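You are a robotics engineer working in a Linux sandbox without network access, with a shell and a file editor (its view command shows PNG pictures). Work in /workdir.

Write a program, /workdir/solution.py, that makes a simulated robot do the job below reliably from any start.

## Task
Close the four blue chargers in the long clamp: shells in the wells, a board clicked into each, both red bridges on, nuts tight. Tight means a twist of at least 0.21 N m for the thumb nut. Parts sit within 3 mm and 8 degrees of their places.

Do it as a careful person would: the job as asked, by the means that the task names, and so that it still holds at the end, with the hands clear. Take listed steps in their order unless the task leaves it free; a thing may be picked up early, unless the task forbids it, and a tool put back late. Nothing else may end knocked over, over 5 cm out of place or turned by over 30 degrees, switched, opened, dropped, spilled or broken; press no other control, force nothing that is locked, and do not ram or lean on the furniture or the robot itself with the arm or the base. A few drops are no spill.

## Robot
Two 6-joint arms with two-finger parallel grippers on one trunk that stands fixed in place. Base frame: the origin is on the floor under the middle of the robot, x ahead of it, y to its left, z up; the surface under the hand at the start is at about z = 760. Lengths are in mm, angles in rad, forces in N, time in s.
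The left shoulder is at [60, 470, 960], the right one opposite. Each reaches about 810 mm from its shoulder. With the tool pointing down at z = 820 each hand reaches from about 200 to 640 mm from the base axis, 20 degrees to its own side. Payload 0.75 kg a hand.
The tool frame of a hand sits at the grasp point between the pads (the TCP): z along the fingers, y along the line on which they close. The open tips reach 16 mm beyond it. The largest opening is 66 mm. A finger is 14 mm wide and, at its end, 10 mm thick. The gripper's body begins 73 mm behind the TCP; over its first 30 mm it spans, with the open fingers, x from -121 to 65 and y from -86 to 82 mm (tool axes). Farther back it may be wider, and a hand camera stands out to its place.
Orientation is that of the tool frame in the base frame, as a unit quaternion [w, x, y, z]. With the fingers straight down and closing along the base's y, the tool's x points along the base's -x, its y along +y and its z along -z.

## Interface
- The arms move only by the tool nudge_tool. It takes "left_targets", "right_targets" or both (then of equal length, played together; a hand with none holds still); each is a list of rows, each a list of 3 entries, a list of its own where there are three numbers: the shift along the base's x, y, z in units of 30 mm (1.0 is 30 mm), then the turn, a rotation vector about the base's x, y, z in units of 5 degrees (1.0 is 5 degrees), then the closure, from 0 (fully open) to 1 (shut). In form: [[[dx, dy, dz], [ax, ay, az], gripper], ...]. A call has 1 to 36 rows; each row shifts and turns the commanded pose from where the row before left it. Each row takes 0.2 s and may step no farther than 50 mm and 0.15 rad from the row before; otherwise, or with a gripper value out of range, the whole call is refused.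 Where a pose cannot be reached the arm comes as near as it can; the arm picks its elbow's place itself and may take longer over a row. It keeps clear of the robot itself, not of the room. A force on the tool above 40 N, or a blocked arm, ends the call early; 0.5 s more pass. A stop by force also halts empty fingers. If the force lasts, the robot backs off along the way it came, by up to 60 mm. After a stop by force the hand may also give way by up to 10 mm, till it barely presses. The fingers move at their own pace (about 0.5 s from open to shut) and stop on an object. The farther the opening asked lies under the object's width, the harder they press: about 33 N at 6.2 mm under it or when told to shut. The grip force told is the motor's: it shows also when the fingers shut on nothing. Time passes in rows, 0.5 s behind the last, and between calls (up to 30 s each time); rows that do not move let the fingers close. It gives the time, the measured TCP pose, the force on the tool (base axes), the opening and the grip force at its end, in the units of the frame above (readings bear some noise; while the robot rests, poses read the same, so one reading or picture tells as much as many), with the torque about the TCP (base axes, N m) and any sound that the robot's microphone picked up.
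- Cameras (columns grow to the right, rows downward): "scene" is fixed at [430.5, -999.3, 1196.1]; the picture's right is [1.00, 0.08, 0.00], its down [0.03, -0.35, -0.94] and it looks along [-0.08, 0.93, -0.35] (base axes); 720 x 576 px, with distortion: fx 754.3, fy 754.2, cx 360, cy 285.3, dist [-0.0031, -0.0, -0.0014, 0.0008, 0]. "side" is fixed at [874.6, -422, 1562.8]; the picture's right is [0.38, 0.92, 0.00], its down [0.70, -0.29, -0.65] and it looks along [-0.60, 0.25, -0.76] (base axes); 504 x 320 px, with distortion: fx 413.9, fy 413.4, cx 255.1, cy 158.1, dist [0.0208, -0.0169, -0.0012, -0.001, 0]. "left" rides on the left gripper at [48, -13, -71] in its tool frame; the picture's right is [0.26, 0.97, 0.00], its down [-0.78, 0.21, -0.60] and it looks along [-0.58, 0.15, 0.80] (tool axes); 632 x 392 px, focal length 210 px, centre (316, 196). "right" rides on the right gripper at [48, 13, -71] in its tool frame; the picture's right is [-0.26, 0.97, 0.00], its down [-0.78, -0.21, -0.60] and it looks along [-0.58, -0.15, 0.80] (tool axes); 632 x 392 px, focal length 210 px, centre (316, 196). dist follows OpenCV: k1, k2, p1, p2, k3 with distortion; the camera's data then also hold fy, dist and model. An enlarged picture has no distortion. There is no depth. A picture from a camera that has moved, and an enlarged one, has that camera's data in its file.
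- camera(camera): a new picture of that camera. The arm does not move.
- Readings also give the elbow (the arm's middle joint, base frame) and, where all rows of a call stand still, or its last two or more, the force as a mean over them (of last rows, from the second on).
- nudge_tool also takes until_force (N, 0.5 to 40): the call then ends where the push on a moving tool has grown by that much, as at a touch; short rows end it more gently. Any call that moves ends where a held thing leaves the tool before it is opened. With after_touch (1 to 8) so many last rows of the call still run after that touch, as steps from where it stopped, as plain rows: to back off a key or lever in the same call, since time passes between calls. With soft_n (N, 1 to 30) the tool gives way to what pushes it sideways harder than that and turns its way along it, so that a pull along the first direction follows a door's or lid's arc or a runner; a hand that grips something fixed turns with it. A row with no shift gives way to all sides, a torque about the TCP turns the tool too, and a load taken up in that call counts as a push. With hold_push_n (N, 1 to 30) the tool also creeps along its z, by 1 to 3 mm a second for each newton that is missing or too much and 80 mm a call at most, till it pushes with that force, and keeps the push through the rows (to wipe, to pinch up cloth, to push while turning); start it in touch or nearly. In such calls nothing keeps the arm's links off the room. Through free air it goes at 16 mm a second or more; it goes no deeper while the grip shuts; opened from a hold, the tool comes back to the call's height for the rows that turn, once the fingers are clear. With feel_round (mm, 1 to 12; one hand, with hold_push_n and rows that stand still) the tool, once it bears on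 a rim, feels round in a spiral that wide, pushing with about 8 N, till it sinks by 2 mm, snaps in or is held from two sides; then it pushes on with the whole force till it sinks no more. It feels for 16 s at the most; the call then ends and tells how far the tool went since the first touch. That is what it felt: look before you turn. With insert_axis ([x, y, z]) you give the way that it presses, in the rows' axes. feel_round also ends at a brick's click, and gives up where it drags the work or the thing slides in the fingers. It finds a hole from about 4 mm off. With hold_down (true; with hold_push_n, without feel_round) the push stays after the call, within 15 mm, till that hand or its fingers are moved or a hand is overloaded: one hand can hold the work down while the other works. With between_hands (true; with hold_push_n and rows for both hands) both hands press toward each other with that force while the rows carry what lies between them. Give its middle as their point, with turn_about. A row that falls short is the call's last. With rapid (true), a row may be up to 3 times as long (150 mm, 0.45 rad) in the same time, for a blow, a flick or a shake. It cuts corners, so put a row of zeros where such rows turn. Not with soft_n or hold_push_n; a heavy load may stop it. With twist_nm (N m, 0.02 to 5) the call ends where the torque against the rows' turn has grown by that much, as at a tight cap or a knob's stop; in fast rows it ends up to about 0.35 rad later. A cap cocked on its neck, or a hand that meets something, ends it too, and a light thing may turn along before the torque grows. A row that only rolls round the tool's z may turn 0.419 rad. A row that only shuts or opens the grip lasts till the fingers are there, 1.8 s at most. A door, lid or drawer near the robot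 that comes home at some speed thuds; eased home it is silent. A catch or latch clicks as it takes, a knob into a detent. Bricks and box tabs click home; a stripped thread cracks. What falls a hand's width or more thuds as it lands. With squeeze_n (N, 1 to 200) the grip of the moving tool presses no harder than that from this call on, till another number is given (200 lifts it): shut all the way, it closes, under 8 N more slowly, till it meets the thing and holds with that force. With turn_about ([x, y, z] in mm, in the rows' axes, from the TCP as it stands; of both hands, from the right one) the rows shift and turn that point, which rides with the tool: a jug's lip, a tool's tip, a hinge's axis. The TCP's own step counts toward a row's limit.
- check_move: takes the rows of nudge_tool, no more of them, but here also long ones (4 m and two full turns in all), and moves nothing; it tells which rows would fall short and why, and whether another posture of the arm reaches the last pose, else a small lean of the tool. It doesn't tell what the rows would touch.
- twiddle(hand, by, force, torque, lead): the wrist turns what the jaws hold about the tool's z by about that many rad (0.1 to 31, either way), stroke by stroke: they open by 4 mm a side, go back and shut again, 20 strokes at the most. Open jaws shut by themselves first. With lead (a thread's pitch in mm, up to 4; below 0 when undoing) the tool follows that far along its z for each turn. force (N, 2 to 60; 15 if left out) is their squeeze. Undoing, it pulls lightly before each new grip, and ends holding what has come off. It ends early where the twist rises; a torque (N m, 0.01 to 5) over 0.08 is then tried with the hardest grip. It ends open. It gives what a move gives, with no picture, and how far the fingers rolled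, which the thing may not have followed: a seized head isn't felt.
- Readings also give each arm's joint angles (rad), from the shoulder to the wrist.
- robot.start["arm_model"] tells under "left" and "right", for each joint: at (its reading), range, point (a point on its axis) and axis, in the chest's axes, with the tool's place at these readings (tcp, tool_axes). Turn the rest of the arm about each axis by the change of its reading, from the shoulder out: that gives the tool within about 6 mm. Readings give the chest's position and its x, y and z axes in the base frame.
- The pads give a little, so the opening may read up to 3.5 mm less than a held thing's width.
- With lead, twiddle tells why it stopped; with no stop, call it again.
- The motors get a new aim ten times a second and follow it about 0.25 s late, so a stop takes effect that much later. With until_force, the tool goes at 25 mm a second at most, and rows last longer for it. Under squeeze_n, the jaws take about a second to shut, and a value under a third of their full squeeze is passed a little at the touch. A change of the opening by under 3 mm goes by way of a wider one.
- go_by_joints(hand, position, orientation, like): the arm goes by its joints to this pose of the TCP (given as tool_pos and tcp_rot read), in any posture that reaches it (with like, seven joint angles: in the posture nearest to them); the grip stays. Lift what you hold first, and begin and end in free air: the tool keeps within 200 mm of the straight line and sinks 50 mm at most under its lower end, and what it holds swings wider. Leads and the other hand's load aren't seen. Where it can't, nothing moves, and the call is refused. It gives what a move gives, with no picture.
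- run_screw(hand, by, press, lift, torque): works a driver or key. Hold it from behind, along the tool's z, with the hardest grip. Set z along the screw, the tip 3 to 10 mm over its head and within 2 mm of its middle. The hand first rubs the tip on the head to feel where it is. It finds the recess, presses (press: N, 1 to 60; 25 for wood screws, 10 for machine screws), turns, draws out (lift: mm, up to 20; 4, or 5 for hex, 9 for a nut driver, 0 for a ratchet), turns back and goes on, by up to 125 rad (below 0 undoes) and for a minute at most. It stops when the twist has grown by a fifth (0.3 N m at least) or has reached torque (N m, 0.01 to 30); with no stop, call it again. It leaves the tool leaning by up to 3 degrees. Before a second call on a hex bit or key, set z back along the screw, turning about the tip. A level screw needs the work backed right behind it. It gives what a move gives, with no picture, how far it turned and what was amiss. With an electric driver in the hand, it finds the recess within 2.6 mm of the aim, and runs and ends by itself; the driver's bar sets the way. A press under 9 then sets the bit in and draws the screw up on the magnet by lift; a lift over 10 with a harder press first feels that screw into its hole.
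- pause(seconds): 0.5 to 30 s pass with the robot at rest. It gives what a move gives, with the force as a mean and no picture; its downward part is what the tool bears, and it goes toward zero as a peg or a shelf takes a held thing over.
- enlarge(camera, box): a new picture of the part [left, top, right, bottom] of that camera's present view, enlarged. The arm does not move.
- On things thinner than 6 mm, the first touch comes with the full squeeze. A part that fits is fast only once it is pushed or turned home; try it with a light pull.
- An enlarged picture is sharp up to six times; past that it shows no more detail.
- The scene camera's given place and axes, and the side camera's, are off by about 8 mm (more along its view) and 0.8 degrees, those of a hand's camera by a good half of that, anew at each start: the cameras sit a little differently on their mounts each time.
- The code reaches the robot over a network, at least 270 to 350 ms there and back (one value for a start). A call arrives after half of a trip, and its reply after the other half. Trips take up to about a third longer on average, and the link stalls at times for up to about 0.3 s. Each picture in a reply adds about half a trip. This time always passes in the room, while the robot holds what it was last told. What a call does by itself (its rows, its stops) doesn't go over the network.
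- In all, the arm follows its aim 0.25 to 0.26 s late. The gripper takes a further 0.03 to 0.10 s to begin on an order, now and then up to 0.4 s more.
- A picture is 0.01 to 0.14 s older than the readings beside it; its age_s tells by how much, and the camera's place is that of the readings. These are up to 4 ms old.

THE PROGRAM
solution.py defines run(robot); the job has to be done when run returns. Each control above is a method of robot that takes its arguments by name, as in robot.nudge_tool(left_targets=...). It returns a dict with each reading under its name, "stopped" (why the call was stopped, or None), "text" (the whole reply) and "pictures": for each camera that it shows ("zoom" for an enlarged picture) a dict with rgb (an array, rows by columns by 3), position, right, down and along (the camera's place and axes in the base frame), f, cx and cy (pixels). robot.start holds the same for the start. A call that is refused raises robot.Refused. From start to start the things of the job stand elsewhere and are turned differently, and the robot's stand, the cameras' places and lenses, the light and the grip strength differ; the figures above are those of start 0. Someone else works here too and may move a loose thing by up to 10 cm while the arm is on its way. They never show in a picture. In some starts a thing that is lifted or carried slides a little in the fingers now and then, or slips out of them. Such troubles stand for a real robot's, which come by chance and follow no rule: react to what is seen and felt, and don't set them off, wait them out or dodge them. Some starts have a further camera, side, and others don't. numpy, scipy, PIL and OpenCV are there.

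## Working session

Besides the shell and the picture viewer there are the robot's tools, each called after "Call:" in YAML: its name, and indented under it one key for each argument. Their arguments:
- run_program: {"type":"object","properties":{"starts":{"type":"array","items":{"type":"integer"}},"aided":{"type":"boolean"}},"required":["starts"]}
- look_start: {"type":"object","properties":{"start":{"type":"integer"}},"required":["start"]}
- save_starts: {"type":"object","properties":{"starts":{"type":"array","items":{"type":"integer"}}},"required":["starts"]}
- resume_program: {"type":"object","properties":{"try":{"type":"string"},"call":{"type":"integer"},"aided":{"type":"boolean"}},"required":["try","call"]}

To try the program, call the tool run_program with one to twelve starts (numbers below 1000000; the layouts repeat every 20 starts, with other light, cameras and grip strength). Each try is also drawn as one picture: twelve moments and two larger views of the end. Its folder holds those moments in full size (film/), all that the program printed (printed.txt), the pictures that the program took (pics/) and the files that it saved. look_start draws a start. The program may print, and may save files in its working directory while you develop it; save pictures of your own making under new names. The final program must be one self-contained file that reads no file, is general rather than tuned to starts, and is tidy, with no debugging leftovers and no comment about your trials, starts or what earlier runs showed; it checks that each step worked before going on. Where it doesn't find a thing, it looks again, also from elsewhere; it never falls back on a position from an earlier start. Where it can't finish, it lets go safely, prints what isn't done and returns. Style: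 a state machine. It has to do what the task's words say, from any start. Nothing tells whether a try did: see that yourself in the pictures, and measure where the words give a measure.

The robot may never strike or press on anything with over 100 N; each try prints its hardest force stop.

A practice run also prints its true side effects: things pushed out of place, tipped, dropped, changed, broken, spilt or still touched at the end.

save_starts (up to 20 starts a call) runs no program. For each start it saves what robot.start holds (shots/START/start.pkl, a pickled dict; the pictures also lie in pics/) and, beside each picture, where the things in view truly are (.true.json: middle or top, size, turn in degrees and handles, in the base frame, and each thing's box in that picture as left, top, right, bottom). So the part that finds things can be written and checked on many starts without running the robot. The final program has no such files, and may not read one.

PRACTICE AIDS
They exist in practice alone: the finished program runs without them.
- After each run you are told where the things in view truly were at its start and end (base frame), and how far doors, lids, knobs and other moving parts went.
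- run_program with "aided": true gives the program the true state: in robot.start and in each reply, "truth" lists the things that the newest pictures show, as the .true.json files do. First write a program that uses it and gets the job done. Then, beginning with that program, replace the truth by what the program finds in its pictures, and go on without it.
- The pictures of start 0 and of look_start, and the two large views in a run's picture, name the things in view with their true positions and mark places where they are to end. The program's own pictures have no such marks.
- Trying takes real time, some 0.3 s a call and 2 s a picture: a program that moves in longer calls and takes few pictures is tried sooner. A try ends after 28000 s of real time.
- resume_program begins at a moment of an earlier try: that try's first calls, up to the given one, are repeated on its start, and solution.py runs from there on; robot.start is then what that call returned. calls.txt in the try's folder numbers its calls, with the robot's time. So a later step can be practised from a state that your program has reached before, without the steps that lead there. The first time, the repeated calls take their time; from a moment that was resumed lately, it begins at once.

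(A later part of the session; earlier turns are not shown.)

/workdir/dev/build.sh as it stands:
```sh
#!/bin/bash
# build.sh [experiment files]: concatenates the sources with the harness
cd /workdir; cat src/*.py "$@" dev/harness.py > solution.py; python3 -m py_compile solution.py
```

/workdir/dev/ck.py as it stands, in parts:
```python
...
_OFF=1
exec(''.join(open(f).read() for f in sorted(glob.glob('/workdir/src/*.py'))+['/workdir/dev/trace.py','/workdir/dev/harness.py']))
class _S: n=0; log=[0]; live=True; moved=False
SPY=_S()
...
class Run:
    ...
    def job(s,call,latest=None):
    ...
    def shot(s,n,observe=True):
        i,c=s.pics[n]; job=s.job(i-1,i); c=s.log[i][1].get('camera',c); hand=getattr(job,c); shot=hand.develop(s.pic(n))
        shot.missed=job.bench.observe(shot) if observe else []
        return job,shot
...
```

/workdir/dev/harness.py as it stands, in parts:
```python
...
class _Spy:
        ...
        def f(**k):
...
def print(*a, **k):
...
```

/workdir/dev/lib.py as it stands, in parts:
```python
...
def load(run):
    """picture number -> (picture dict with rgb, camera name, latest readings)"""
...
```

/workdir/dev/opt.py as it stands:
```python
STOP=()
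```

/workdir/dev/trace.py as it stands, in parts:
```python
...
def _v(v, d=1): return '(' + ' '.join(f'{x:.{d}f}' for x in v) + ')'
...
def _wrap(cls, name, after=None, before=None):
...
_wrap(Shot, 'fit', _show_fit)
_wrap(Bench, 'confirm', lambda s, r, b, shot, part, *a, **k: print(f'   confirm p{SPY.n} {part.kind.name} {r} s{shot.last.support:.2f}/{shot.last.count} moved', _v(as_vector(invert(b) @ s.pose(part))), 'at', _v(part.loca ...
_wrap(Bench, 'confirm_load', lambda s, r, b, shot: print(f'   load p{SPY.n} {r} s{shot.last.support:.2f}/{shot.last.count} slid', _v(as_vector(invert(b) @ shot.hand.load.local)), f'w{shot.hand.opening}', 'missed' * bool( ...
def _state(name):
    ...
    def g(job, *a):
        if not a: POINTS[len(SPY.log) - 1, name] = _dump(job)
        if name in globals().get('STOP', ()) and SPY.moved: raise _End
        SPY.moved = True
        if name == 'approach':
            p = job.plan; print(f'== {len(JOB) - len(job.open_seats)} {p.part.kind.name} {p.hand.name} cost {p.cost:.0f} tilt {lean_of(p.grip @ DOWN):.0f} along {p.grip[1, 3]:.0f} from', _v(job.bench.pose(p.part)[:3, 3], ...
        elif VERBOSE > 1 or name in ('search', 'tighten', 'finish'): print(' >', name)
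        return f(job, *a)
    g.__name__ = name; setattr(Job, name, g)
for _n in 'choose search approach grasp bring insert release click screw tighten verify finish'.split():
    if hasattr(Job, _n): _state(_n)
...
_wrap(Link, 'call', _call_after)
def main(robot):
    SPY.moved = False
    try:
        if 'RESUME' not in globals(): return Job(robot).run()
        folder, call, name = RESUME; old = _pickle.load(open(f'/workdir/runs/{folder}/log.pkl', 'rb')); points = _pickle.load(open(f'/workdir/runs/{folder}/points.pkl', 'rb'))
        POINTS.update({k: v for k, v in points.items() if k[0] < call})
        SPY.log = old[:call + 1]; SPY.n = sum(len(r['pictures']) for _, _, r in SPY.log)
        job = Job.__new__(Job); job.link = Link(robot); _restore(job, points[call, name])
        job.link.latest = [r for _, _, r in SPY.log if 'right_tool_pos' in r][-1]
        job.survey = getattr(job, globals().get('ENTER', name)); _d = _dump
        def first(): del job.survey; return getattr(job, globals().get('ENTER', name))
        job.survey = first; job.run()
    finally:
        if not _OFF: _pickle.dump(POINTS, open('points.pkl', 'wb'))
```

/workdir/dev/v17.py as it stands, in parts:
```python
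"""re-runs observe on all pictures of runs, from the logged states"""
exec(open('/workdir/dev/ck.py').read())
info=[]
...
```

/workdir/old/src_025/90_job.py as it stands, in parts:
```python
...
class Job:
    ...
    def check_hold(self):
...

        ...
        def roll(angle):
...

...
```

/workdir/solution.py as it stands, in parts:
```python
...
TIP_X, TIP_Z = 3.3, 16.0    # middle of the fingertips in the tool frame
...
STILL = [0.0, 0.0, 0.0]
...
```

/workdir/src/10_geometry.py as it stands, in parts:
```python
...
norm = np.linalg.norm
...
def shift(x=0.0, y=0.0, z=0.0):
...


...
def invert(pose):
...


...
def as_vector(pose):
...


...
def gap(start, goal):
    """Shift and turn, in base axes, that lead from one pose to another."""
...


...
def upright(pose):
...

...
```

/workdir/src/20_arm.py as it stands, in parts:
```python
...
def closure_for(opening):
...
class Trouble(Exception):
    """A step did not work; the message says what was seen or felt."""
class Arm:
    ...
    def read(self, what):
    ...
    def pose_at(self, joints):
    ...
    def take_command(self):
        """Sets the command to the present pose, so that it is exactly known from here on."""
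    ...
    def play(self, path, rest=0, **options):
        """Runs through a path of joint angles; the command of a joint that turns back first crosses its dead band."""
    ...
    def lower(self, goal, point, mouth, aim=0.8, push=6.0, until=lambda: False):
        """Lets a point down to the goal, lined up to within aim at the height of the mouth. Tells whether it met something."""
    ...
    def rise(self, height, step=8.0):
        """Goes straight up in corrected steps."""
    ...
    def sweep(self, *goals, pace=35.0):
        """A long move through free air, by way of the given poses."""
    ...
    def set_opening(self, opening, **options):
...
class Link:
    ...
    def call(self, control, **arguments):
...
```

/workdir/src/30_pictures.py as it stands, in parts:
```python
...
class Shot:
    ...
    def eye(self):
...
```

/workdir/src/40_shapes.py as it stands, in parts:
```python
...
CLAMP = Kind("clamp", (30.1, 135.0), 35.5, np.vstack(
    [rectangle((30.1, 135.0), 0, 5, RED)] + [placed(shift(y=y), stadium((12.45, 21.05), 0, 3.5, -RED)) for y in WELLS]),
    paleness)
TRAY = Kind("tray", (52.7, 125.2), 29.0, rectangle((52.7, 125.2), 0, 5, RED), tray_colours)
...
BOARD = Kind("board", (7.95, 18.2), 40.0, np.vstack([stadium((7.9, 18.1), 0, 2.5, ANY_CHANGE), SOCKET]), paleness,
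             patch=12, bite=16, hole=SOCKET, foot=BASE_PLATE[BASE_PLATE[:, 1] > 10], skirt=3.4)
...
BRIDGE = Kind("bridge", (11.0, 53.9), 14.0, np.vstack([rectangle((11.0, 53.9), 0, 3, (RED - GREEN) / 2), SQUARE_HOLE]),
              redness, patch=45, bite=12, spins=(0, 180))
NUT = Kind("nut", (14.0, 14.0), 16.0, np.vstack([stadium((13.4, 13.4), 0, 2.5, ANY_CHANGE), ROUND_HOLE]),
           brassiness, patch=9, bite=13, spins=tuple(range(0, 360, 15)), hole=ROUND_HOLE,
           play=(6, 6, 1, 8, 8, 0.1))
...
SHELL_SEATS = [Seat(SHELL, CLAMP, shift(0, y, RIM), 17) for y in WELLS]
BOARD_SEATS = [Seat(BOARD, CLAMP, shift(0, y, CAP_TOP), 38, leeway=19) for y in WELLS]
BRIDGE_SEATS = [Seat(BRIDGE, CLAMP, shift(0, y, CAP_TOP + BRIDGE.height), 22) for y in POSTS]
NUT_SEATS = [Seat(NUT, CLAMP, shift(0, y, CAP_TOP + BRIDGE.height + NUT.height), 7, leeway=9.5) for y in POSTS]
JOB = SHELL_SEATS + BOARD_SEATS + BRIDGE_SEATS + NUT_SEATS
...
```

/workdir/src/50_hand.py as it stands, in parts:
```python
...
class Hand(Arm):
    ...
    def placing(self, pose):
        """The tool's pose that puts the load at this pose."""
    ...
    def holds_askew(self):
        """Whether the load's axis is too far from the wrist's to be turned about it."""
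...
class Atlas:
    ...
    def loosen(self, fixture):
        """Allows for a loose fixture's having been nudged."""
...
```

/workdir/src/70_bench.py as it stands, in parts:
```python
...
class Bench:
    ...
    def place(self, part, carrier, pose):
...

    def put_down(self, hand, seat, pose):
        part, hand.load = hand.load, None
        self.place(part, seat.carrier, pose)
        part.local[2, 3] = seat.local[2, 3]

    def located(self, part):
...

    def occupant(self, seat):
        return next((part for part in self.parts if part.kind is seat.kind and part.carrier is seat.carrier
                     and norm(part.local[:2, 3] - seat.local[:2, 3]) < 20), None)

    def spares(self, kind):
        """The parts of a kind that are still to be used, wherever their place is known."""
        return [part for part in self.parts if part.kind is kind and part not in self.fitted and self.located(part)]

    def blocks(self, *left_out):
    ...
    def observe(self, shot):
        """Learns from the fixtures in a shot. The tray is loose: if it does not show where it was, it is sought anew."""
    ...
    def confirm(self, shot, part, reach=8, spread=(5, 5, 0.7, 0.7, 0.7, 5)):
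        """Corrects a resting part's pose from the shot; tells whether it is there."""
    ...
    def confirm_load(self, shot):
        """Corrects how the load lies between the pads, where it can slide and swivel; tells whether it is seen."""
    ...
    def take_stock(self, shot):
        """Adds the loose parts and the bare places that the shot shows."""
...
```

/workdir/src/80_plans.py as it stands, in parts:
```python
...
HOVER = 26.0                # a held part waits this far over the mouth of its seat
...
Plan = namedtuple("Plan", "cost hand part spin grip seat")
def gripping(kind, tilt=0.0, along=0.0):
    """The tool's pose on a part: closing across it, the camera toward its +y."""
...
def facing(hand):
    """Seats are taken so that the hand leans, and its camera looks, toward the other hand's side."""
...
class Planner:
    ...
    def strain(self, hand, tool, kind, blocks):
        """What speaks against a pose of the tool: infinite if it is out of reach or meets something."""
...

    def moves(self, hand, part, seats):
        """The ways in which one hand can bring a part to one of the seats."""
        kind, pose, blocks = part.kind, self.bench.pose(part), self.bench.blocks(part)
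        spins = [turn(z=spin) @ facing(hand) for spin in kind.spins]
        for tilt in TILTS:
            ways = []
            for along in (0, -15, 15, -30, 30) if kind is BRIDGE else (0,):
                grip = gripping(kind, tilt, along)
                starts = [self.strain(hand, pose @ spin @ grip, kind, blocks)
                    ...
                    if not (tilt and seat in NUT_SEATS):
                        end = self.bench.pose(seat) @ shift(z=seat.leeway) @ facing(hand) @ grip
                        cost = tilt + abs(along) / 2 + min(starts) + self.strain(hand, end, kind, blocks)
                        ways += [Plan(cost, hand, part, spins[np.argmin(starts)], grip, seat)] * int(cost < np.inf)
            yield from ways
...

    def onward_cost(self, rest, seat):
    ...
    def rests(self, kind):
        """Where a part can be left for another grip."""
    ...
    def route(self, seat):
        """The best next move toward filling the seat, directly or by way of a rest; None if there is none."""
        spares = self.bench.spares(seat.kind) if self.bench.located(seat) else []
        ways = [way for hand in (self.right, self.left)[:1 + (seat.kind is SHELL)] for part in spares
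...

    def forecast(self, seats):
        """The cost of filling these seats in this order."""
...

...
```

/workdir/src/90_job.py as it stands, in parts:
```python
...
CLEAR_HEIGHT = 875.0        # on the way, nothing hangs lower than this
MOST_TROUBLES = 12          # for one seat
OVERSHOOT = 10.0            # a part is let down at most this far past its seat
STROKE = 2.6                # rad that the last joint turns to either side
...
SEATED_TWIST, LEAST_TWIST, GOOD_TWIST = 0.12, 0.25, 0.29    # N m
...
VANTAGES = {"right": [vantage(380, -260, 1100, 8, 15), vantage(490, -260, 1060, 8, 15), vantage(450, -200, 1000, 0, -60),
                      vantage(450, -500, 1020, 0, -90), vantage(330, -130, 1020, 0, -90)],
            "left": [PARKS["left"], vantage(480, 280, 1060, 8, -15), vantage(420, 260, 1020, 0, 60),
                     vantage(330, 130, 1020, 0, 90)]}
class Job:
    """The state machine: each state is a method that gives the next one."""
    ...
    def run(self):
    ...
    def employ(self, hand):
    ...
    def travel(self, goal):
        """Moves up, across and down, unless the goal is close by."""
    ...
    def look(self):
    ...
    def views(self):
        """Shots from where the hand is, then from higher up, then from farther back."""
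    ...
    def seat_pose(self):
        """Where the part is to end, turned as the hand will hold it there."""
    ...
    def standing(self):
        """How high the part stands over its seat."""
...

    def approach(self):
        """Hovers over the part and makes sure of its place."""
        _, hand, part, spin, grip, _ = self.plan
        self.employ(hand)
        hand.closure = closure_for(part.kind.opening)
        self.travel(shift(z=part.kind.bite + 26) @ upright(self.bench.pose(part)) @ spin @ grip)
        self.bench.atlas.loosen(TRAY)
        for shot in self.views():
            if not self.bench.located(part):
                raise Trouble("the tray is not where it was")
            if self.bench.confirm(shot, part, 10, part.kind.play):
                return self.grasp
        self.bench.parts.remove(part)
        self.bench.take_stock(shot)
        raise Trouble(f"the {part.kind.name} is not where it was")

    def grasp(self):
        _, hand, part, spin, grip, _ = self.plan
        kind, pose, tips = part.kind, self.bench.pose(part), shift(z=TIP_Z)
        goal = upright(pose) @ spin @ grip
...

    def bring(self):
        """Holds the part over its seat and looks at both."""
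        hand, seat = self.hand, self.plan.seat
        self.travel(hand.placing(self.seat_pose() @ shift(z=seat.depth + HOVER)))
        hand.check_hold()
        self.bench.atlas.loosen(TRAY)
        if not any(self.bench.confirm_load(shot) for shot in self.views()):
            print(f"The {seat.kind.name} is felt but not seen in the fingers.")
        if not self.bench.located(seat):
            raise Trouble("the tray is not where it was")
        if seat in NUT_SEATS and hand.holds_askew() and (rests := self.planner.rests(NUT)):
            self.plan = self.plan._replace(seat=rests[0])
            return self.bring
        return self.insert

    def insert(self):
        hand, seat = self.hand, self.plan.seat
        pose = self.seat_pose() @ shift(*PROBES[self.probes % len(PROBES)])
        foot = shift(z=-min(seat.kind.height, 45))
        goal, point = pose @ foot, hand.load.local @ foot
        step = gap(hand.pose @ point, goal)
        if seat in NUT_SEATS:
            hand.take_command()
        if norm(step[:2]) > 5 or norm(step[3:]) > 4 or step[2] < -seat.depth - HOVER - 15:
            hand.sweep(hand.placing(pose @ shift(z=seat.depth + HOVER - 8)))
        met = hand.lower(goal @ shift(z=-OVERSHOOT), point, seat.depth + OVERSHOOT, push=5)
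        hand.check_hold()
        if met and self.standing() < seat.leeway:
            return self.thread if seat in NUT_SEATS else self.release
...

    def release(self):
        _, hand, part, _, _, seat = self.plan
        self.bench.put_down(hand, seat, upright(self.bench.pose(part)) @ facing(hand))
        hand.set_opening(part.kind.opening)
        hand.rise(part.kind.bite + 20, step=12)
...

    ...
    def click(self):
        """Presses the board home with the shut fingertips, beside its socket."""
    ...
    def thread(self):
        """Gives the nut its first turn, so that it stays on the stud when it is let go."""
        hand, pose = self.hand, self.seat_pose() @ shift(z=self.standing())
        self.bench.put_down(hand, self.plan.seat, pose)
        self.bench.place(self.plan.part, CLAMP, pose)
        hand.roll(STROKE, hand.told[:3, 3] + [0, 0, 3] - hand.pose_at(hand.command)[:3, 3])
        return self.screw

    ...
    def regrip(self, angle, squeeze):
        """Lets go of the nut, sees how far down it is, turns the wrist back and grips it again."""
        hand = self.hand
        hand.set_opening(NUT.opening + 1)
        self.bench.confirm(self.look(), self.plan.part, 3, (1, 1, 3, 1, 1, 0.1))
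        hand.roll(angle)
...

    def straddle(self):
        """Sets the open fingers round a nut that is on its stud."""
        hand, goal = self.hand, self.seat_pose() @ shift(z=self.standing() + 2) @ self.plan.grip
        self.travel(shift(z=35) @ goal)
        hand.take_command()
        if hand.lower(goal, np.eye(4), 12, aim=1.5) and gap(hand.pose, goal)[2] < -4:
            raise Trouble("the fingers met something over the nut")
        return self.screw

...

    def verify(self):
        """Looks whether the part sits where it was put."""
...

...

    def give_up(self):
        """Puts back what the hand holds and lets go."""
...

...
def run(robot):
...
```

```bash
cd /workdir; cat > dev/sub.py <<'EOF'
def sub(p,*pairs):
    s=open(p).read()
    for a,b in pairs:
        assert a in s,(p,a)
        s=s.replace(a,b)
    open(p,'w').write(s)
def between(p,a,b,new):
    s=open(p).read(); i=s.index(a); j=s.index(b,i); open(p,'w').write(s[:i]+new+s[j:])
EOF
python3 - <<'EOF'
exec(open('dev/sub.py').read())
J='src/90_job.py'
sub('src/70_bench.py',('''    def put_down(self, hand, seat, pose):
        part, hand.load = hand.load, None
        self.place(part, seat.carrier, pose)
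        part.local[2, 3] = seat.local[2, 3]
''','''    def put_down(self, hand, carrier, pose):
        self.place(hand.load, carrier, pose)
        hand.load = None
'''),('''    def spares(self, kind):
        """The parts of a kind that are still to be used, wherever their place is known."""
        return [part for part in self.parts if part.kind is kind and part not in self.fitted and self.located(part)]
''','''    def spares(self, seat):
        """The parts whose place is known and that may be brought to a seat; one that sits badly in it comes first."""
        if not self.located(seat):
            return []
        parts = [part for part in self.parts if part.kind is seat.kind and part not in self.fitted and self.located(part)]
        return [self.occupant(seat)] if self.occupant(seat) else parts
'''))
sub('src/80_plans.py',("self.bench.spares(seat.kind) if self.bench.located(seat) else []","self.bench.spares(seat)"),
('''                        end = self.bench.pose(seat) @ shift(z=seat.leeway) @ facing(hand) @ grip
                        cost = tilt + abs(along) / 2 + min(starts) + self.strain(hand, end, kind, blocks)
''','''                        cost = tilt + abs(along) / 2 + min(starts) + self.end_strain(hand, seat, grip, blocks)
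'''),
('''    def moves(self, hand, part, seats):''','''    def end_strain(self, hand, seat, grip, blocks):
        return self.strain(hand, self.bench.pose(seat) @ shift(z=seat.leeway) @ facing(hand) @ grip, seat.kind, blocks)

    def moves(self, hand, part, seats):'''),
('''    def forecast(self, seats):''','''    def detour(self, plan, seat):
        """The plan for a part that is already held, changed to end at a rest on its way to the seat; or None."""
        blocks = self.bench.blocks(plan.part)
        ways = [plan._replace(cost=self.end_strain(plan.hand, rest, plan.grip, blocks) + self.onward_cost(rest, seat),
                              seat=rest) for rest in self.rests(seat.kind)]
        return min((way for way in ways if way.cost < np.inf), key=lambda way: way.cost, default=None)

    def forecast(self, seats):'''))
between(J,"    def approach(self):","    def grasp(self):",'''    def approach(self):
        """Hovers over the part and makes sure of its place."""
        _, hand, part, spin, grip, _ = self.plan
        self.employ(hand)
        hand.closure, expected = closure_for(part.kind.opening), self.bench.pose(part)
        self.travel(shift(z=part.kind.bite + 26) @ upright(expected) @ spin @ grip)
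        self.bench.atlas.loosen(TRAY)
        for shot in self.views():
            if self.bench.located(part) and self.bench.confirm(shot, part, 10, part.kind.play):
                break
        else:
            if self.bench.located(part):
                self.bench.parts.remove(part)
            self.bench.take_stock(shot)
        if not self.bench.still_at(part, expected) or part not in self.bench.parts:
            raise Trouble(f"the {part.kind.name} is not where it was")
        return self.grasp

''')
sub('src/70_bench.py',('''    def occupant(self, seat):''','''    def still_at(self, part, pose):
        return self.located(part) and norm(gap(pose, self.pose(part))[:3]) < 20

    def occupant(self, seat):'''))
between(J,"    def bring(self):","    def insert(self):",'''    def bring(self):
        """Holds the part over its seat and looks at both."""
        hand, seat, expected = self.hand, self.plan.seat, self.seat_pose()
        self.travel(hand.placing(expected @ shift(z=seat.depth + HOVER)))
        hand.check_hold()
        self.bench.atlas.loosen(TRAY)
        if not any(self.bench.confirm_load(shot) for shot in self.views()):
            print(f"The {seat.kind.name} is felt but not seen in the fingers.")
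        if seat.carrier is TRAY and not self.bench.still_at(seat, expected):
            self.plan = self.plan._replace(seat=None)
            raise Trouble("the tray is not where it was")
        if seat in NUT_SEATS and hand.holds_askew():
            self.plan = self.plan._replace(seat=None)
            raise Trouble("the nut lies askew in the fingers")
        return self.insert

    def divert(self):
        """Finds a place to put down a part that cannot go where it was meant to."""
        for pose in VANTAGES[self.hand.name]:
            if plan := self.planner.detour(self.plan, self.open_seats[0]):
                self.plan = plan
                return self.bring
            self.travel(pose)
            self.bench.take_stock(self.look())
        self.troubles += MOST_TROUBLES // 2
        raise Trouble(f"there is no place to put the {self.plan.part.kind.name} down")

''')
sub(J,('''        self.bench.put_down(hand, seat, upright(self.bench.pose(part)) @ facing(hand))
''','''        self.bench.put_down(hand, seat.carrier, shift(z=-self.standing()) @ upright(self.bench.pose(part)) @ facing(hand))
'''),('''        hand, pose = self.hand, self.seat_pose() @ shift(z=self.standing())
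        self.bench.put_down(hand, self.plan.seat, pose)
        self.bench.place(self.plan.part, CLAMP, pose)
''','''        hand = self.hand
        self.bench.put_down(hand, CLAMP, self.seat_pose() @ shift(z=self.standing()))
'''),('''        self.travel(shift(z=35) @ goal)
        hand.take_command()
''','''        self.travel(shift(z=35) @ goal)
        self.check_seat()
        hand.take_command()
'''))
between(J,"    def verify(self):","    def give_up(self):",'''    def check_seat(self):
        part = self.plan.part
        spread = (2, 2, 2, 2, 2, 0.1 if part.kind is NUT else 3)
        if not any(self.bench.confirm(shot, part, 4, spread) for shot in self.views()):
            self.bench.parts.remove(part)
            raise Trouble(f"the {part.kind.name} is not seen in its seat")

    def verify(self):
        """Looks whether the part sits where it was put."""
        part, seat = self.plan.part, self.plan.seat
        self.check_seat()
        if seat is self.open_seats[0]:
            if self.standing() > 2.5:
                raise Trouble(f"the {part.kind.name} stands {self.standing():.1f} mm over its seat")
            if seat in BOARD_SEATS + NUT_SEATS and not self.fastened:
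                raise Trouble(f"the {part.kind.name} is not yet fast")
            self.bench.fitted.append(part)
            self.open_seats.remove(seat)
            self.troubles = 0
        return self.choose

    def recover(self):
        """Goes on from whatever the hand still holds or has put down."""
        if not self.plan:
            return self.choose
        hand, part, seat = self.hand, self.plan.part, self.plan.seat
        if hand.load:
            hand.check_hold()
            return self.bring if seat else self.divert
        hand.set_opening(part.kind.opening)
        if part.carrier is hand:
            self.bench.parts.remove(part)
            self.plan = None
            return self.choose
        if hand.pose[2, 3] < CLEAR_HEIGHT:
            hand.rise(25, step=12)
        if self.bench.occupant(seat) is part and seat in BOARD_SEATS + NUT_SEATS:
            return self.click if part.kind is BOARD else self.straddle
        return self.choose

''')
sub('dev/trace.py',("'choose search approach grasp bring insert release click screw tighten verify finish'","'choose search approach grasp bring divert insert release click thread straddle screw tighten verify give_up finish'"),
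 ("'missed' * bool(getattr(shot, 'missed', 0)), *[f.name for f in getattr(shot, 'missed', [])])","'notray' * (TRAY not in s.atlas.known))"),
 (", 'missed' * bool(shot.missed), *[f.name for f in shot.missed])",", 'notray' * (TRAY not in s.atlas.known))"),
 ("('search', 'tighten', 'finish')","('search', 'divert', 'straddle', 'give_up', 'finish')"),
 ("def main(robot):",'''def _roll_after(h, r, b, angle, *a, **k): _rolls.append(f'{angle:.1f}:{h.twist:.2f}')
_rolls = []; _wrap(Arm, 'roll', _roll_after)
def _rolls_out(job, r, b):
    if r.__name__ != 'screw': print('   rolls', job.strokes, *[x for x in _rolls if not x.startswith('-2.6')], 'grip', max(r.get('right_finger_force', 0) for _, _, r in SPY.log[-12:])); _rolls.clear()
for _n in ('screw', 'tighten'): _wrap(Job, _n, _rolls_out)
_wrap(Bench, 'follow', lambda s, r, b, shot, f: r or print(f'   missed p{SPY.n} {f.name} s{shot.last.support:.2f}/{shot.last.count}'))
def main(robot):'''))
sub('dev/ck.py',("shot.missed=job.bench.observe(shot) if observe else []","observe and job.bench.observe(shot)"))
EOF
cat > dev/x4.py <<'EOF'
# experiments: (a) is a board still clicked after a "pop"?  (b) feel_round
JOB[:]=[JOB[i] for i in (0,1,4,5,8,10)]; STOP=()
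Planner.well_order=lambda s: JOB[:4]
def _tr(job,tag):
    r=job.link.call('camera',camera='right'); C=job.bench.atlas.pose(CLAMP)[:2,3]
    print('   TRUTH',tag,[(t['name'][-5:],t['centre'],t['yaw'],t['tilt']) for t in r.get('truth',[]) if abs(t['centre'][0]-C[0])<25 and abs(t['centre'][1]-C[1])<130])
def _pull(job,seat,tag):
    h=job.right; tips=shift(z=TIP_Z); job.plan=job.plan._replace(seat=seat); goal=job.seat_pose()@ACROSS
    h.closure=closure_for(17.5+0.5); job.travel(shift(z=30)@goal@invert(tips)); job.look(); goal=job.seat_pose()@ACROSS
    h.lower(shift(z=-8)@goal,tips,14,aim=.5,push=4)
    h.set_opening(0,squeeze_n=200); print('   pull',tag,'w',h.opening); h.rise(10,step=4); print('   pulled w',h.opening); _tr(job,'lifted '+tag)
    h.lower(shift(z=-8)@goal,tips,14,aim=1.5,push=4); h.set_opening(30); h.rise(25); _tr(job,'down '+tag)
_fin=Job.finish
def finish(job):
    h=job.right
    if MODE(job)=='pop' and not job.open_seats:
        _tr(job,'tight'); nutplan=job.plan; job.straddle()
        for i in range(10):
            n=job.regrip(STROKE,200 if i==0 else 12); h.roll(-STROKE,n+[0,0,2.5]); print('   undo',i,round(job.standing(),1),h.twist)
            if job.standing()>6.3 and i>6: break
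        h.set_opening(0,squeeze_n=200); h.rise(25); _tr(job,'nut off')
        job.travel(shift(300,-330,800)@ACROSS); h.lower(shift(300,-330,775)@ACROSS,np.eye(4),5); h.set_opening(41); h.rise(20)
        job.bench.parts.remove(nutplan.part)
        br=job.bench.occupant(BRIDGE_SEATS[0]); job.plan=Plan(0,h,br,np.eye(4),gripping(BRIDGE),BRIDGE_SEATS[0]); job.approach(); job.grasp()
        y=job.bench.atlas.pose(CLAMP)[1,3]
        job.travel(shift(300,y+60,810)@ACROSS); h.lower(shift(300,y+60,775)@ACROSS,np.eye(4),5); h.load=None; job.bench.parts.remove(br); h.set_opening(36); h.rise(20)
        for s in BOARD_SEATS[:2]:
            _pull(job,s,'after'); job.plan=job.plan._replace(seat=s); job.click(); print('   reclick heard',repr(job.link.heard)); _pull(job,s,'reclicked')
    return _fin(job)
Job.finish=finish
MODE=lambda job: 'feel' if job.bench.atlas.pose(TRAY)[1,3]>80 else 'pop'
_sv=Job.survey
def survey(job):
    global GOOD_TWIST
    r=_sv(job)
    if MODE(job)=='pop': GOOD_TWIST=.36
    else:
        job.open_seats=[SHELL_SEATS[0],SHELL_SEATS[1],BOARD_SEATS[0],BOARD_SEATS[1],BRIDGE_SEATS[0]]; Job.insert=insert
        job.bench.parts=[p for p in job.bench.parts if not(p.carrier is TRAY and p.local[1,3]<-50)]  if 0 else job.bench.parts
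    return r
Job.survey=survey
_OFFS=[(2.5,2),(-3,0),(0,3.5),(2,-2),(-2.5,-2),(2.5,0),(-2,2),(3,0)]; _k=[0]
def insert(self):
    hand, seat = self.hand, self.plan.seat
    off=_OFFS[_k[0]%8] if self.probes==0 else (0,0); _k[0]+=1
    pose = self.seat_pose() @ shift(*off)
    foot = shift(z=-min(seat.kind.height, 45))
    goal, point = pose @ foot, hand.load.local @ foot
    step = gap(hand.pose @ point, goal)
    if norm(step[:2]) > 5 or norm(step[3:]) > 4 or step[2] < -seat.depth - HOVER - 15:
        hand.sweep(hand.placing(pose @ shift(z=seat.depth + HOVER - 8)))
    met = hand.lower(goal @ shift(z=-OVERSHOOT), point, seat.depth + OVERSHOOT, push=5)
    where=lambda: _v(as_vector(invert(self.seat_pose()@foot)@hand.pose@point))
    print('   off',off,'at',where(),'cmd-told',_v(gap(hand.told,hand.pose_at(hand.command))))
    if met and self.standing() >= seat.leeway:
        t=self.link.latest['t']; T0=[x['centre'] for x in self.link.call('camera',camera=hand.name).get('truth',[]) if 'tray' in x['name']]
        r=self.link.call('nudge_tool',**{hand.name+'_targets':[[STILL,STILL,1.0]]*3},hold_push_n=8,feel_round=4,insert_axis=[0,0,-1])
        print('   FELT',r['stopped'],[l for l in r['text'].split('\n') if not l.startswith(('left_','right_','chest'))],'dt',r['t']-t,'at',where(),'F',_v(hand.force),'w',hand.opening)
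        hand.play([],rest=3); print('   rest at',where(),'F',_v(hand.force),T0,[x['centre'] for x in self.link.call('camera',camera=hand.name).get('truth',[]) if 'tray' in x['name']])
    if met and self.standing() < seat.leeway: return self.release
    self.probes += 1; standing = self.standing(); hand.rise(seat.depth - standing + 8)
    raise Trouble(f"the {seat.kind.name} stopped {standing:.0f} mm over its seat")
EOF
cat > dev/off.py <<'EOF'
"""replays a run's log through the current sources as far as the calls agree (a smoke test)"""
import sys,glob
_OFF=1; REPLAY=(sys.argv[1],int(sys.argv[2]))
exec(''.join(open(f).read() for f in sorted(glob.glob('/workdir/src/*.py'))+sys.argv[3:]+['/workdir/dev/trace.py','/workdir/dev/harness.py']))
class R: Refused=ZeroDivisionError; start=None
run(R())
EOF
python3 dev/off.py 025_start133 60 2>&1 | tail -20 | cut -c1-200; python3 -m pyflakes --version; cat src/*.py > tmp/all.py; python3 -m pyflakes tmp/all.py
```

```text
   confirm p11 shell True s1.00/46 moved (-0.4 0.4 -0.3 0.2 0.0 0.2) at (-0.6 30.7 25.7) 
== 1 shell right cost 7 tilt 0 along 0 from (408 -251 821) to clamp (0 29 26)
   confirm p12 shell False s1.00/35 moved (-0.0 0.0 0.0 -0.0 -0.0 -0.0) at (-0.6 30.7 25.7) 
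real time 12 calls 50 pics 12
Traceback (most recent call last):
  File "/workdir/dev/off.py", line 6, in <module>
    run(R())
    ~~~^^^^^
  File "<string>", line 1592, in run
  File "<string>", line 1536, in main
  File "<string>", line 1149, in run
  File "<string>", line 1519, in g
  File "<string>", line 1247, in approach
  File "<string>", line 1181, in views
  File "<string>", line 1172, in look
  File "<string>", line 681, in picture
  File "<string>", line 1495, in g
  File "<string>", line 313, in call
  File "<string>", line 1577, in f
AssertionError: (51, 'nudge_tool', 'camera')
python3.13: No module named pyflakes
python3.13: No module named pyflakes
```

```bash
cd /workdir; dev/build.sh dev/x4.py dev/trace.py
```

```text
(no output)
```

Call:
run_program:
  starts: [145,147,159,143,153,156,140]
  aided: true

```text
start 145: the program ran to its end; ended at 629 s after 349 calls; force stops 0; side effects: none; picture: runs/026_start145/film.png
truly, at the start (base frame, mm): blue shell middle [434.0, 226.0, 793.0], turned -87.0 degrees; blue shell middle [436.0, 166.0, 793.0], turned -87.0 degrees; blue shell middle [439.0, 106.0, 793.0], turned -87.0 degrees; blue shell middle [442.0, 46.0, 793.0], turned -87.0 degrees; red bridge middle [287.0, 109.0, 767.0], turned -130.0 degrees; red bridge middle [284.0, -188.0, 767.0], turned -166.0 degrees; tested board middle [380.0, 223.0, 791.0], turned -87.0 degrees; tested board middle [383.0, 163.0, 791.0], turned -87.0 degrees; tested board middle [385.0, 103.0, 791.0], turned -87.0 degrees; tested board middle [388.0, 43.0, 791.0], turned -87.0 degrees; thumb nut middle [316.0, -101.0, 768.0], turned -7.0 degrees; thumb nut middle [257.0, -260.0, 768.0], turned -99.0 degrees; grey kit tray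 middle [411.0, 134.0, 774.0], turned -87.0 degrees; test button middle [544.0, 172.0, 787.0], slid to -0.0 (shut 0.0, open 3.0); tester power button middle [544.0, 125.0, 787.0], slid to -0.0 (shut 0.0, open 3.0); usb test plug middle [503.0, 75.0, 764.0], turned -90.0 degrees
truly, at the end (base frame, mm): blue shell middle [433.0, 229.0, 793.0], turned -89.0 degrees; blue shell middle [434.0, 170.0, 793.0], turned -88.0 degrees; blue shell middle [410.0, -200.0, 792.0], turned -90.0 degrees; blue shell middle [411.0, -127.0, 792.0], turned -90.0 degrees; red bridge middle [287.0, 109.0, 767.0], turned -130.0 degrees; red bridge middle [409.0, -164.0, 832.0], turned -90.0 degrees; tested board middle [379.0, 228.0, 791.0], turned -88.0 degrees; tested board middle [381.0, 169.0, 791.0], turned -88.0 degrees; tested board middle [410.0, -200.0, 804.0], turned -89.0 degrees; tested board middle [411.0, -127.0, 804.0], turned -87.0 degrees; thumb nut middle [316.0, -101.0, 768.0], turned -7.0 degrees; thumb nut middle [257.0, -260.0, 768.0], turned -99.0 degrees; grey kit tray middle [409.0, 140.0, 774.0], turned -89.0 degrees; test button middle [544.0, 172.0, 787.0], slid to -0.0 (shut 0.0, open 3.0)
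truly, parts that move: test button slides from 0 (shut) to 3 (open) mm: -0 at the start, -0 to -0 on the way, -0 at the end; tester power button slides from 0 (shut) to 3 (open) mm: -0 at the start, -0 to -0 on the way, -0 at the end
[79] Trouble: the shell stopped 9 mm over its seat.
[92] Trouble: the shell stopped 8 mm over its seat.
[236] Trouble: the board stopped 11 mm over its seat.
[349] Done: the four chargers are closed in the clamp and both nuts are tight.
real time 650 calls 349 pics 46

start 147: the program ran to its end; ended at 801 s after 397 calls; force stops 0; side effects: none; picture: runs/026_start147/film.png
truly, at the start (base frame, mm): blue shell middle [472.0, 230.0, 793.0], turned -90.0 degrees; blue shell middle [472.0, 170.0, 793.0], turned -90.0 degrees; blue shell middle [472.0, 110.0, 793.0], turned -90.0 degrees; blue shell middle [472.0, 50.0, 793.0], turned -90.0 degrees; red bridge middle [355.0, 53.0, 767.0], turned -97.0 degrees; red bridge middle [351.0, -133.0, 767.0], turned -83.0 degrees; tested board middle [418.0, 230.0, 791.0], turned -90.0 degrees; tested board middle [418.0, 170.0, 791.0], turned -90.0 degrees; tested board middle [418.0, 110.0, 791.0], turned -90.0 degrees; tested board middle [418.0, 50.0, 791.0], turned -90.0 degrees; thumb nut middle [534.0, -51.0, 768.0], turned 81.0 degrees; thumb nut middle [390.0, -236.0, 768.0], turned -94.0 degrees; grey kit tray middle [445.0, 140.0, 774.0], turned -90.0 degrees; test button middle [594.0, 222.0, 787.0], slid to -0.0 (shut 0.0, open 3.0); tester power button middle [594.0, 175.0, 787.0], slid to -0.0 (shut 0.0, open 3.0); usb test plug middle [553.0, 125.0, 764.0], turned -90.0 degrees
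truly, at the end (base frame, mm): blue shell middle [472.0, 220.0, 793.0], turned -105.0 degrees; blue shell middle [455.0, 163.0, 793.0], turned -105.0 degrees; blue shell middle [459.0, -152.0, 792.0], turned -90.0 degrees; blue shell middle [461.0, -77.0, 792.0], turned -90.0 degrees; red bridge middle [333.0, 59.0, 767.0], turned -105.0 degrees; red bridge middle [351.0, -133.0, 767.0], turned -83.0 degrees; tested board middle [420.0, 237.0, 791.0], turned -104.0 degrees; tested board middle [408.0, 205.0, 796.0], turned -114.0 degrees; tested board middle [372.0, 62.0, 791.0], turned -104.0 degrees; tested board middle [461.0, -77.0, 804.0], turned -90.0 degrees; thumb nut middle [534.0, -51.0, 768.0], turned 81.0 degrees; thumb nut middle [390.0, -236.0, 768.0], turned -94.0 degrees; grey kit tray middle [422.0, 143.0, 774.0], turned -105.0 degrees; screw tub middle [540.0, 600.0, 888.0], turned -90.0 degrees; test button middle [594.0, 222.0, 787.0], slid to -0.0 (shut 0.0, open 3.0); tester power button middle [594.0, 175.0, 787.0], slid to -0.0 (shut 0.0, open 3.0)
truly, parts that move: test button slides from 0 (shut) to 3 (open) mm: -0 at the start, -0 to -0 on the way, -0 at the end; tester power button slides from 0 (shut) to 3 (open) mm: -0 at the start, -0 to -0 on the way, -0 at the end
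[44] Trouble: the shell stopped 15 mm over its seat.
[105] Trouble: the shell stopped 10 mm over its seat.
[276] Trouble: the board is not seen in its seat.
[302] Trouble: the board stopped 37 mm over its seat.
[310] Trouble: the board stopped 38 mm over its seat.
[319] Trouble: the board stopped 36 mm over its seat.
[329] Trouble: the board stopped 33 mm over its seat.
[337] Trouble: the board stopped 37 mm over its seat.
[345] Trouble: the board stopped 37 mm over its seat.
[353] Trouble: the board stopped 37 mm over its seat.
[361] Trouble: the board stopped 37 mm over its seat.
[369] Trouble: the board stopped 36 mm over its seat.
[376] Trouble: the board stopped 37 mm over its seat.
[384] Trouble: the board stopped 32 mm over its seat.
[393] Trouble: the board stopped 31 mm over its seat.
[397] Not done: 1 x board.
[397] Not done: 1 x bridge.
real time 1004 calls 397 pics 72

start 159: the program ran to its end; ended at 671 s after 334 calls; force stops 0; side effects: none; picture: runs/026_start159/film.png
truly, at the start (base frame, mm): blue shell middle [430.0, 214.0, 793.0], turned -89.0 degrees; blue shell middle [431.0, 154.0, 793.0], turned -89.0 degrees; blue shell middle [432.0, 94.0, 793.0], turned -89.0 degrees; blue shell middle [433.0, 34.0, 793.0], turned -89.0 degrees; red bridge middle [374.0, 341.0, 767.0], turned -157.0 degrees; red bridge middle [293.0, 6.0, 767.0], turned -119.0 degrees; tested board middle [376.0, 213.0, 791.0], turned -89.0 degrees; tested board middle [377.0, 153.0, 791.0], turned -89.0 degrees; tested board middle [378.0, 93.0, 791.0], turned -89.0 degrees; tested board middle [379.0, 33.0, 791.0], turned -89.0 degrees; thumb nut middle [327.0, -219.0, 768.0], turned -19.0 degrees; thumb nut middle [356.0, -354.0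, 768.0], turned -51.0 degrees; grey kit tray middle [405.0, 123.0, 774.0], turned -89.0 degrees; tester power button middle [544.0, 175.0, 787.0], slid to -0.0 (shut 0.0, open 3.0); usb test plug middle [503.0, 125.0, 764.0], turned -90.0 degrees; test button middle [544.0, 222.0, 787.0], slid to -0.0 (shut 0.0, open 3.0)
truly, at the end (base frame, mm): blue shell middle [430.0, 213.0, 793.0], turned -90.0 degrees; blue shell middle [431.0, 153.0, 793.0], turned -89.0 degrees; blue shell middle [431.0, 93.0, 793.0], turned -89.0 degrees; blue shell middle [415.0, 70.0, 807.0], turned 99.0 degrees; red bridge middle [374.0, 341.0, 767.0], turned -157.0 degrees; red bridge middle [293.0, 6.0, 767.0], turned -119.0 degrees; tested board middle [376.0, 213.0, 791.0], turned -89.0 degrees; tested board middle [377.0, 153.0, 791.0], turned -89.0 degrees; tested board middle [377.0, 93.0, 791.0], turned -89.0 degrees; tested board middle [377.0, 33.0, 791.0], turned -89.0 degrees; thumb nut middle [327.0, -219.0, 768.0], turned -19.0 degrees; thumb nut middle [356.0, -354.0, 768.0], turned -51.0 degrees; grey kit tray middle [404.0, 123.0, 774.0], turned -90.0 degrees; test button middle [544.0, 222.0, 787.0], slid to -0.0 (shut 0.0, open 3.0); tester power button middle [544.0, 175.0, 787.0], slid to -0.0 (shut 0.0, open 3.0); screw tub middle [490.0, 600.0, 888.0], turned -90.0 degrees
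truly, parts that move: tester power button slides from 0 (shut) to 3 (open) mm: -0 at the start, -0 to -0 on the way, -0 at the end; test button slides from 0 (shut) to 3 (open) mm: -0 at the start, -0 to -0 on the way, -0 at the end
[42] Trouble: the shell stopped 4 mm over its seat.
[70] Trouble: the shell stopped 5 mm over its seat.
[100] Trouble: the shell stopped 5 mm over its seat.
[124] Trouble: the shell stopped 5 mm over its seat.
[145] Trouble: the shell stopped 4 mm over its seat.
[166] Trouble: the shell stopped 5 mm over its seat.
[191] Trouble: the shell stopped 5 mm over its seat.
[211] Trouble: the shell stopped 4 mm over its seat.
[234] Trouble: the shell stopped 5 mm over its seat.
[257] Trouble: the shell stopped 4 mm over its seat.
[282] Trouble: the shell stopped 5 mm over its seat.
[302] Trouble: the shell stopped 5 mm over its seat.
[321] Trouble: the shell stopped 4 mm over its seat.
[334] Not done: 2 x shell.
[334] Not done: 2 x board.
[334] Not done: 1 x bridge.
real time 743 calls 334 pics 48

start 143: the program ran to its end; ended at 1206 s after 619 calls; force stops 0; side effects: none; picture: runs/026_start143/film.png
truly, at the start (base frame, mm): blue shell middle [404.0, 7.0, 793.0], turned -103.0 degrees; blue shell middle [391.0, -51.0, 793.0], turned -103.0 degrees; blue shell middle [378.0, -110.0, 793.0], turned -103.0 degrees; blue shell middle [365.0, -168.0, 793.0], turned -103.0 degrees; red bridge middle [354.0, 136.0, 767.0], turned -32.0 degrees; red bridge middle [351.0, -371.0, 767.0], turned 82.0 degrees; tested board middle [352.0, 19.0, 791.0], turned -102.0 degrees; tested board middle [339.0, -39.0, 791.0], turned -102.0 degrees; tested board middle [326.0, -98.0, 791.0], turned -102.0 degrees; tested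 board middle [312.0, -157.0, 791.0], turned -102.0 degrees; thumb nut middle [480.0, -133.0, 768.0], turned 25.0 degrees; thumb nut middle [467.0, -233.0, 768.0], turned 178.0 degrees; grey kit tray middle [358.0, -75.0, 774.0], turned -103.0 degrees; test button middle [544.0, 22.0, 787.0], slid to -0.0 (shut 0.0, open 3.0); tester power button middle [544.0, -25.0, 787.0], slid to -0.0 (shut 0.0, open 3.0); usb test plug middle [503.0, -75.0, 764.0], turned -90.0 degrees
truly, at the end (base frame, mm): blue shell middle [405.0, 8.0, 793.0], turned -103.0 degrees; blue shell middle [392.0, -51.0, 793.0], turned -103.0 degrees; blue shell middle [410.0, -351.0, 792.0], turned -90.0 degrees; blue shell middle [411.0, -280.0, 792.0], turned -90.0 degrees; red bridge middle [354.0, 136.0, 767.0], turned -32.0 degrees; red bridge middle [298.0, -311.0, 782.0], turned -91.0 degrees; tested board middle [352.0, 19.0, 791.0], turned -102.0 degrees; tested board middle [339.0, -39.0, 791.0], turned -102.0 degrees; tested board middle [410.0, -351.0, 804.0], turned -90.0 degrees; tested board middle [411.0, -280.0, 804.0], turned -90.0 degrees; thumb nut middle [295.0, -329.0, 768.0], turned 7.0 degrees; thumb nut middle [467.0, -233.0, 768.0], turned 178.0 degrees; screw tub middle [490.0, 400.0, 888.0], turned -90.0 degrees; rubber stamp middle [490.0, 550.0, 889.0], turned -90.0 degrees; sponge middle [630.0, 400.0, 866.0]; ink pad middle [554.0, 560.0, 857.0], turned -90.0 degrees
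truly, parts that move: test button slides from 0 (shut) to 3 (open) mm: -0 at the start, -0 to -0 on the way, -0 at the end; tester power button slides from 0 (shut) to 3 (open) mm: -0 at the start, -0 to -0 on the way, -0 at the end
[202] Trouble: the bridge is not where it was.
[619] Done: the four chargers are closed in the clamp and both nuts are tight.
real time 1128 calls 619 pics 63

start 153: the program ran to its end; ended at 1251 s after 635 calls; force stops 0; side effects: none; picture: runs/026_start153/film.png
truly, at the start (base frame, mm): blue shell middle [401.0, 96.0, 793.0], turned -90.0 degrees; blue shell middle [401.0, 36.0, 793.0], turned -90.0 degrees; blue shell middle [401.0, -24.0, 793.0], turned -90.0 degrees; blue shell middle [401.0, -84.0, 793.0], turned -90.0 degrees; red bridge middle [270.0, 141.0, 767.0], turned 62.0 degrees; red bridge middle [271.0, -31.0, 767.0], turned 67.0 degrees; tested board middle [347.0, 96.0, 791.0], turned -90.0 degrees; tested board middle [347.0, 36.0, 791.0], turned -90.0 degrees; tested board middle [347.0, -24.0, 791.0], turned -90.0 degrees; tested board middle [347.0, -84.0, 791.0], turned -90.0 degrees; thumb nut middle [471.0, -99.0, 768.0], turned -150.0 degrees; thumb nut middle [332.0, -245.0, 768.0], turned -43.0 degrees; grey kit tray middle [374.0, 6.0, 774.0], turned -90.0 degrees; test button middle [544.0, 122.0, 787.0], slid to -0.0 (shut 0.0, open 3.0); tester power button middle [544.0, 75.0, 787.0], slid to -0.0 (shut 0.0, open 3.0); usb test plug middle [503.0, 25.0, 764.0], turned -90.0 degrees
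truly, at the end (base frame, mm): blue shell middle [401.0, 97.0, 793.0], turned -90.0 degrees; blue shell middle [401.0, 37.0, 793.0], turned -90.0 degrees; blue shell middle [410.0, -249.0, 792.0], turned -90.0 degrees; blue shell middle [410.0, -177.0, 792.0], turned -90.0 degrees; red bridge middle [270.0, 141.0, 767.0], turned 62.0 degrees; red bridge middle [302.0, -220.0, 767.0], turned -89.0 degrees; tested board middle [347.0, 97.0, 791.0], turned -90.0 degrees; tested board middle [347.0, 37.0, 791.0], turned -90.0 degrees; tested board middle [410.0, -249.0, 804.0], turned -90.0 degrees; tested board middle [410.0, -177.0, 804.0], turned -89.0 degrees; thumb nut middle [302.0, -327.0, 768.0], turned -106.0 degrees; thumb nut middle [332.0, -245.0, 768.0], turned -43.0 degrees; screw tub middle [490.0, 500.0, 888.0], turned -90.0 degrees; test button middle [544.0, 122.0, 787.0], slid to -0.0 (shut 0.0, open 3.0); grey kit tray middle [374.0, 7.0, 774.0], turned -90.0 degrees; tester power button middle [544.0, 75.0, 787.0], slid to -0.0 (shut 0.0, open 3.0)
truly, parts that move: test button slides from 0 (shut) to 3 (open) mm: -0 at the start, -0 to -0 on the way, -0 at the end; tester power button slides from 0 (shut) to 3 (open) mm: -0 at the start, -0 to -0 on the way, -0 at the end
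[635] Done: the four chargers are closed in the clamp and both nuts are tight.
real time 1160 calls 635 pics 59

start 156: the program ran to its end; ended at 1273 s after 639 calls; force stops 0; side effects: none; picture: runs/026_start156/film.png
truly, at the start (base frame, mm): blue shell middle [436.0, 102.0, 793.0], turned -92.0 degrees; blue shell middle [434.0, 42.0, 793.0], turned -92.0 degrees; blue shell middle [432.0, -18.0, 793.0], turned -92.0 degrees; blue shell middle [430.0, -78.0, 793.0], turned -92.0 degrees; red bridge middle [283.0, -53.0, 767.0], turned -136.0 degrees; red bridge middle [322.0, -158.0, 767.0], turned -165.0 degrees; tested board middle [382.0, 104.0, 791.0], turned -92.0 degrees; tested board middle [380.0, 44.0, 791.0], turned -92.0 degrees; tested board middle [378.0, -16.0, 791.0], turned -92.0 degrees; tested board middle [376.0, -76.0, 791.0], turned -92.0 degrees; thumb nut middle [270.0, -230.0, 768.0], turned -104.0 degrees; thumb nut middle [460.0, -271.0, 768.0], turned 122.0 degrees; grey kit tray middle [406.0, 13.0, 774.0], turned -92.0 degrees; fitted charger board middle [567.0, -114.0, 770.0], turned -105.0 degrees; fitted charger board middle [591.0, -216.0, 770.0], turned -50.0 degrees; test button middle [544.0, 72.0, 787.0], slid to -0.0 (shut 0.0, open 3.0)
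truly, at the end (base frame, mm): blue shell middle [436.0, 102.0, 793.0], turned -92.0 degrees; blue shell middle [434.0, 42.0, 793.0], turned -92.0 degrees; blue shell middle [410.0, -299.0, 792.0], turned -90.0 degrees; blue shell middle [410.0, -229.0, 792.0], turned -89.0 degrees; red bridge middle [263.0, -34.0, 771.0], turned -127.0 degrees; red bridge middle [301.0, -268.0, 767.0], turned -91.0 degrees; tested board middle [382.0, 104.0, 791.0], turned -92.0 degrees; tested board middle [380.0, 44.0, 791.0], turned -92.0 degrees; tested board middle [410.0, -299.0, 804.0], turned -89.0 degrees; tested board middle [410.0, -229.0, 804.0], turned -89.0 degrees; thumb nut middle [301.0, -336.0, 768.0], turned -137.0 degrees; thumb nut middle [460.0, -271.0, 768.0], turned 122.0 degrees; screw tub middle [490.0, 450.0, 888.0], turned -90.0 degrees; rubber stamp middle [490.0, 600.0, 889.0], turned -90.0 degrees; sponge middle [630.0, 450.0, 866.0]; grey kit tray middle [406.0, 13.0, 774.0], turned -92.0 degrees
truly, parts that move: test button slides from 0 (shut) to 3 (open) mm: -0 at the start, -0 to -0 on the way, -0 at the end; tester power button slides from 0 (shut) to 3 (open) mm: -0 at the start, -0 to -0 on the way, -0 at the end
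[203] Trouble: the right arm was stopped: stopped in row 10 (right hand): the held thing left the tool; the commande
[203] Trouble: the bridge has slipped out of the fingers.
[639] Done: the four chargers are closed in the clamp and both nuts are tight.
real time 1181 calls 639 pics 60

start 140: the program ran to its end; ended at 1224 s after 628 calls; force stops 0; side effects: none; picture: runs/026_start140/film.png
truly, at the start (base frame, mm): blue shell middle [457.0, 19.0, 793.0], turned -87.0 degrees; blue shell middle [460.0, -41.0, 793.0], turned -87.0 degrees; blue shell middle [463.0, -101.0, 793.0], turned -87.0 degrees; blue shell middle [466.0, -160.0, 793.0], turned -87.0 degrees; red bridge middle [536.0, -129.0, 767.0], turned -73.0 degrees; red bridge middle [313.0, 7.0, 767.0], turned 101.0 degrees; tested board middle [403.0, 17.0, 791.0], turned -87.0 degrees; tested board middle [406.0, -43.0, 791.0], turned -87.0 degrees; tested board middle [409.0, -103.0, 791.0], turned -87.0 degrees; tested board middle [412.0, -163.0, 791.0], turned -87.0 degrees; thumb nut middle [383.0, -379.0, 768.0], turned -62.0 degrees; thumb nut middle [390.0, -282.0, 768.0], turned 133.0 degrees; grey kit tray middle [434.0, -72.0, 774.0], turned -87.0 degrees; test button middle [594.0, 22.0, 787.0], slid to -0.0 (shut 0.0, open 3.0); tester power button middle [594.0, -25.0, 787.0], slid to -0.0 (shut 0.0, open 3.0); usb test plug middle [553.0, -75.0, 764.0], turned -90.0 degrees
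truly, at the end (base frame, mm): blue shell middle [457.0, 19.0, 793.0], turned -87.0 degrees; blue shell middle [460.0, -40.0, 793.0], turned -87.0 degrees; blue shell middle [461.0, -349.0, 792.0], turned -90.0 degrees; blue shell middle [460.0, -278.0, 792.0], turned -89.0 degrees; red bridge middle [536.0, -129.0, 767.0], turned -73.0 degrees; red bridge middle [308.0, -315.0, 782.0], turned 90.0 degrees; tested board middle [403.0, 16.0, 791.0], turned -87.0 degrees; tested board middle [406.0, -44.0, 791.0], turned -87.0 degrees; tested board middle [461.0, -349.0, 804.0], turned -89.0 degrees; tested board middle [460.0, -278.0, 804.0], turned -87.0 degrees; thumb nut middle [383.0, -379.0, 768.0], turned -62.0 degrees; thumb nut middle [307.0, -331.0, 768.0], turned 131.0 degrees; screw tub middle [540.0, 400.0, 888.0], turned -90.0 degrees; rubber stamp middle [540.0, 550.0, 889.0], turned -90.0 degrees; sponge middle [680.0, 400.0, 866.0]; ink pad middle [604.0, 560.0, 857.0], turned -90.0 degrees
truly, parts that move: test button slides from 0 (shut) to 3 (open) mm: -0 at the start, -0 to -0 on the way, -0 at the end; tester power button slides from 0 (shut) to 3 (open) mm: -0 at the start, -0 to -0 on the way, -0 at the end
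[191] Trouble: the bridge is not where it was.
[628] Done: the four chargers are closed in the clamp and both nuts are tight.
real time 1064 calls 628 pics 64
```

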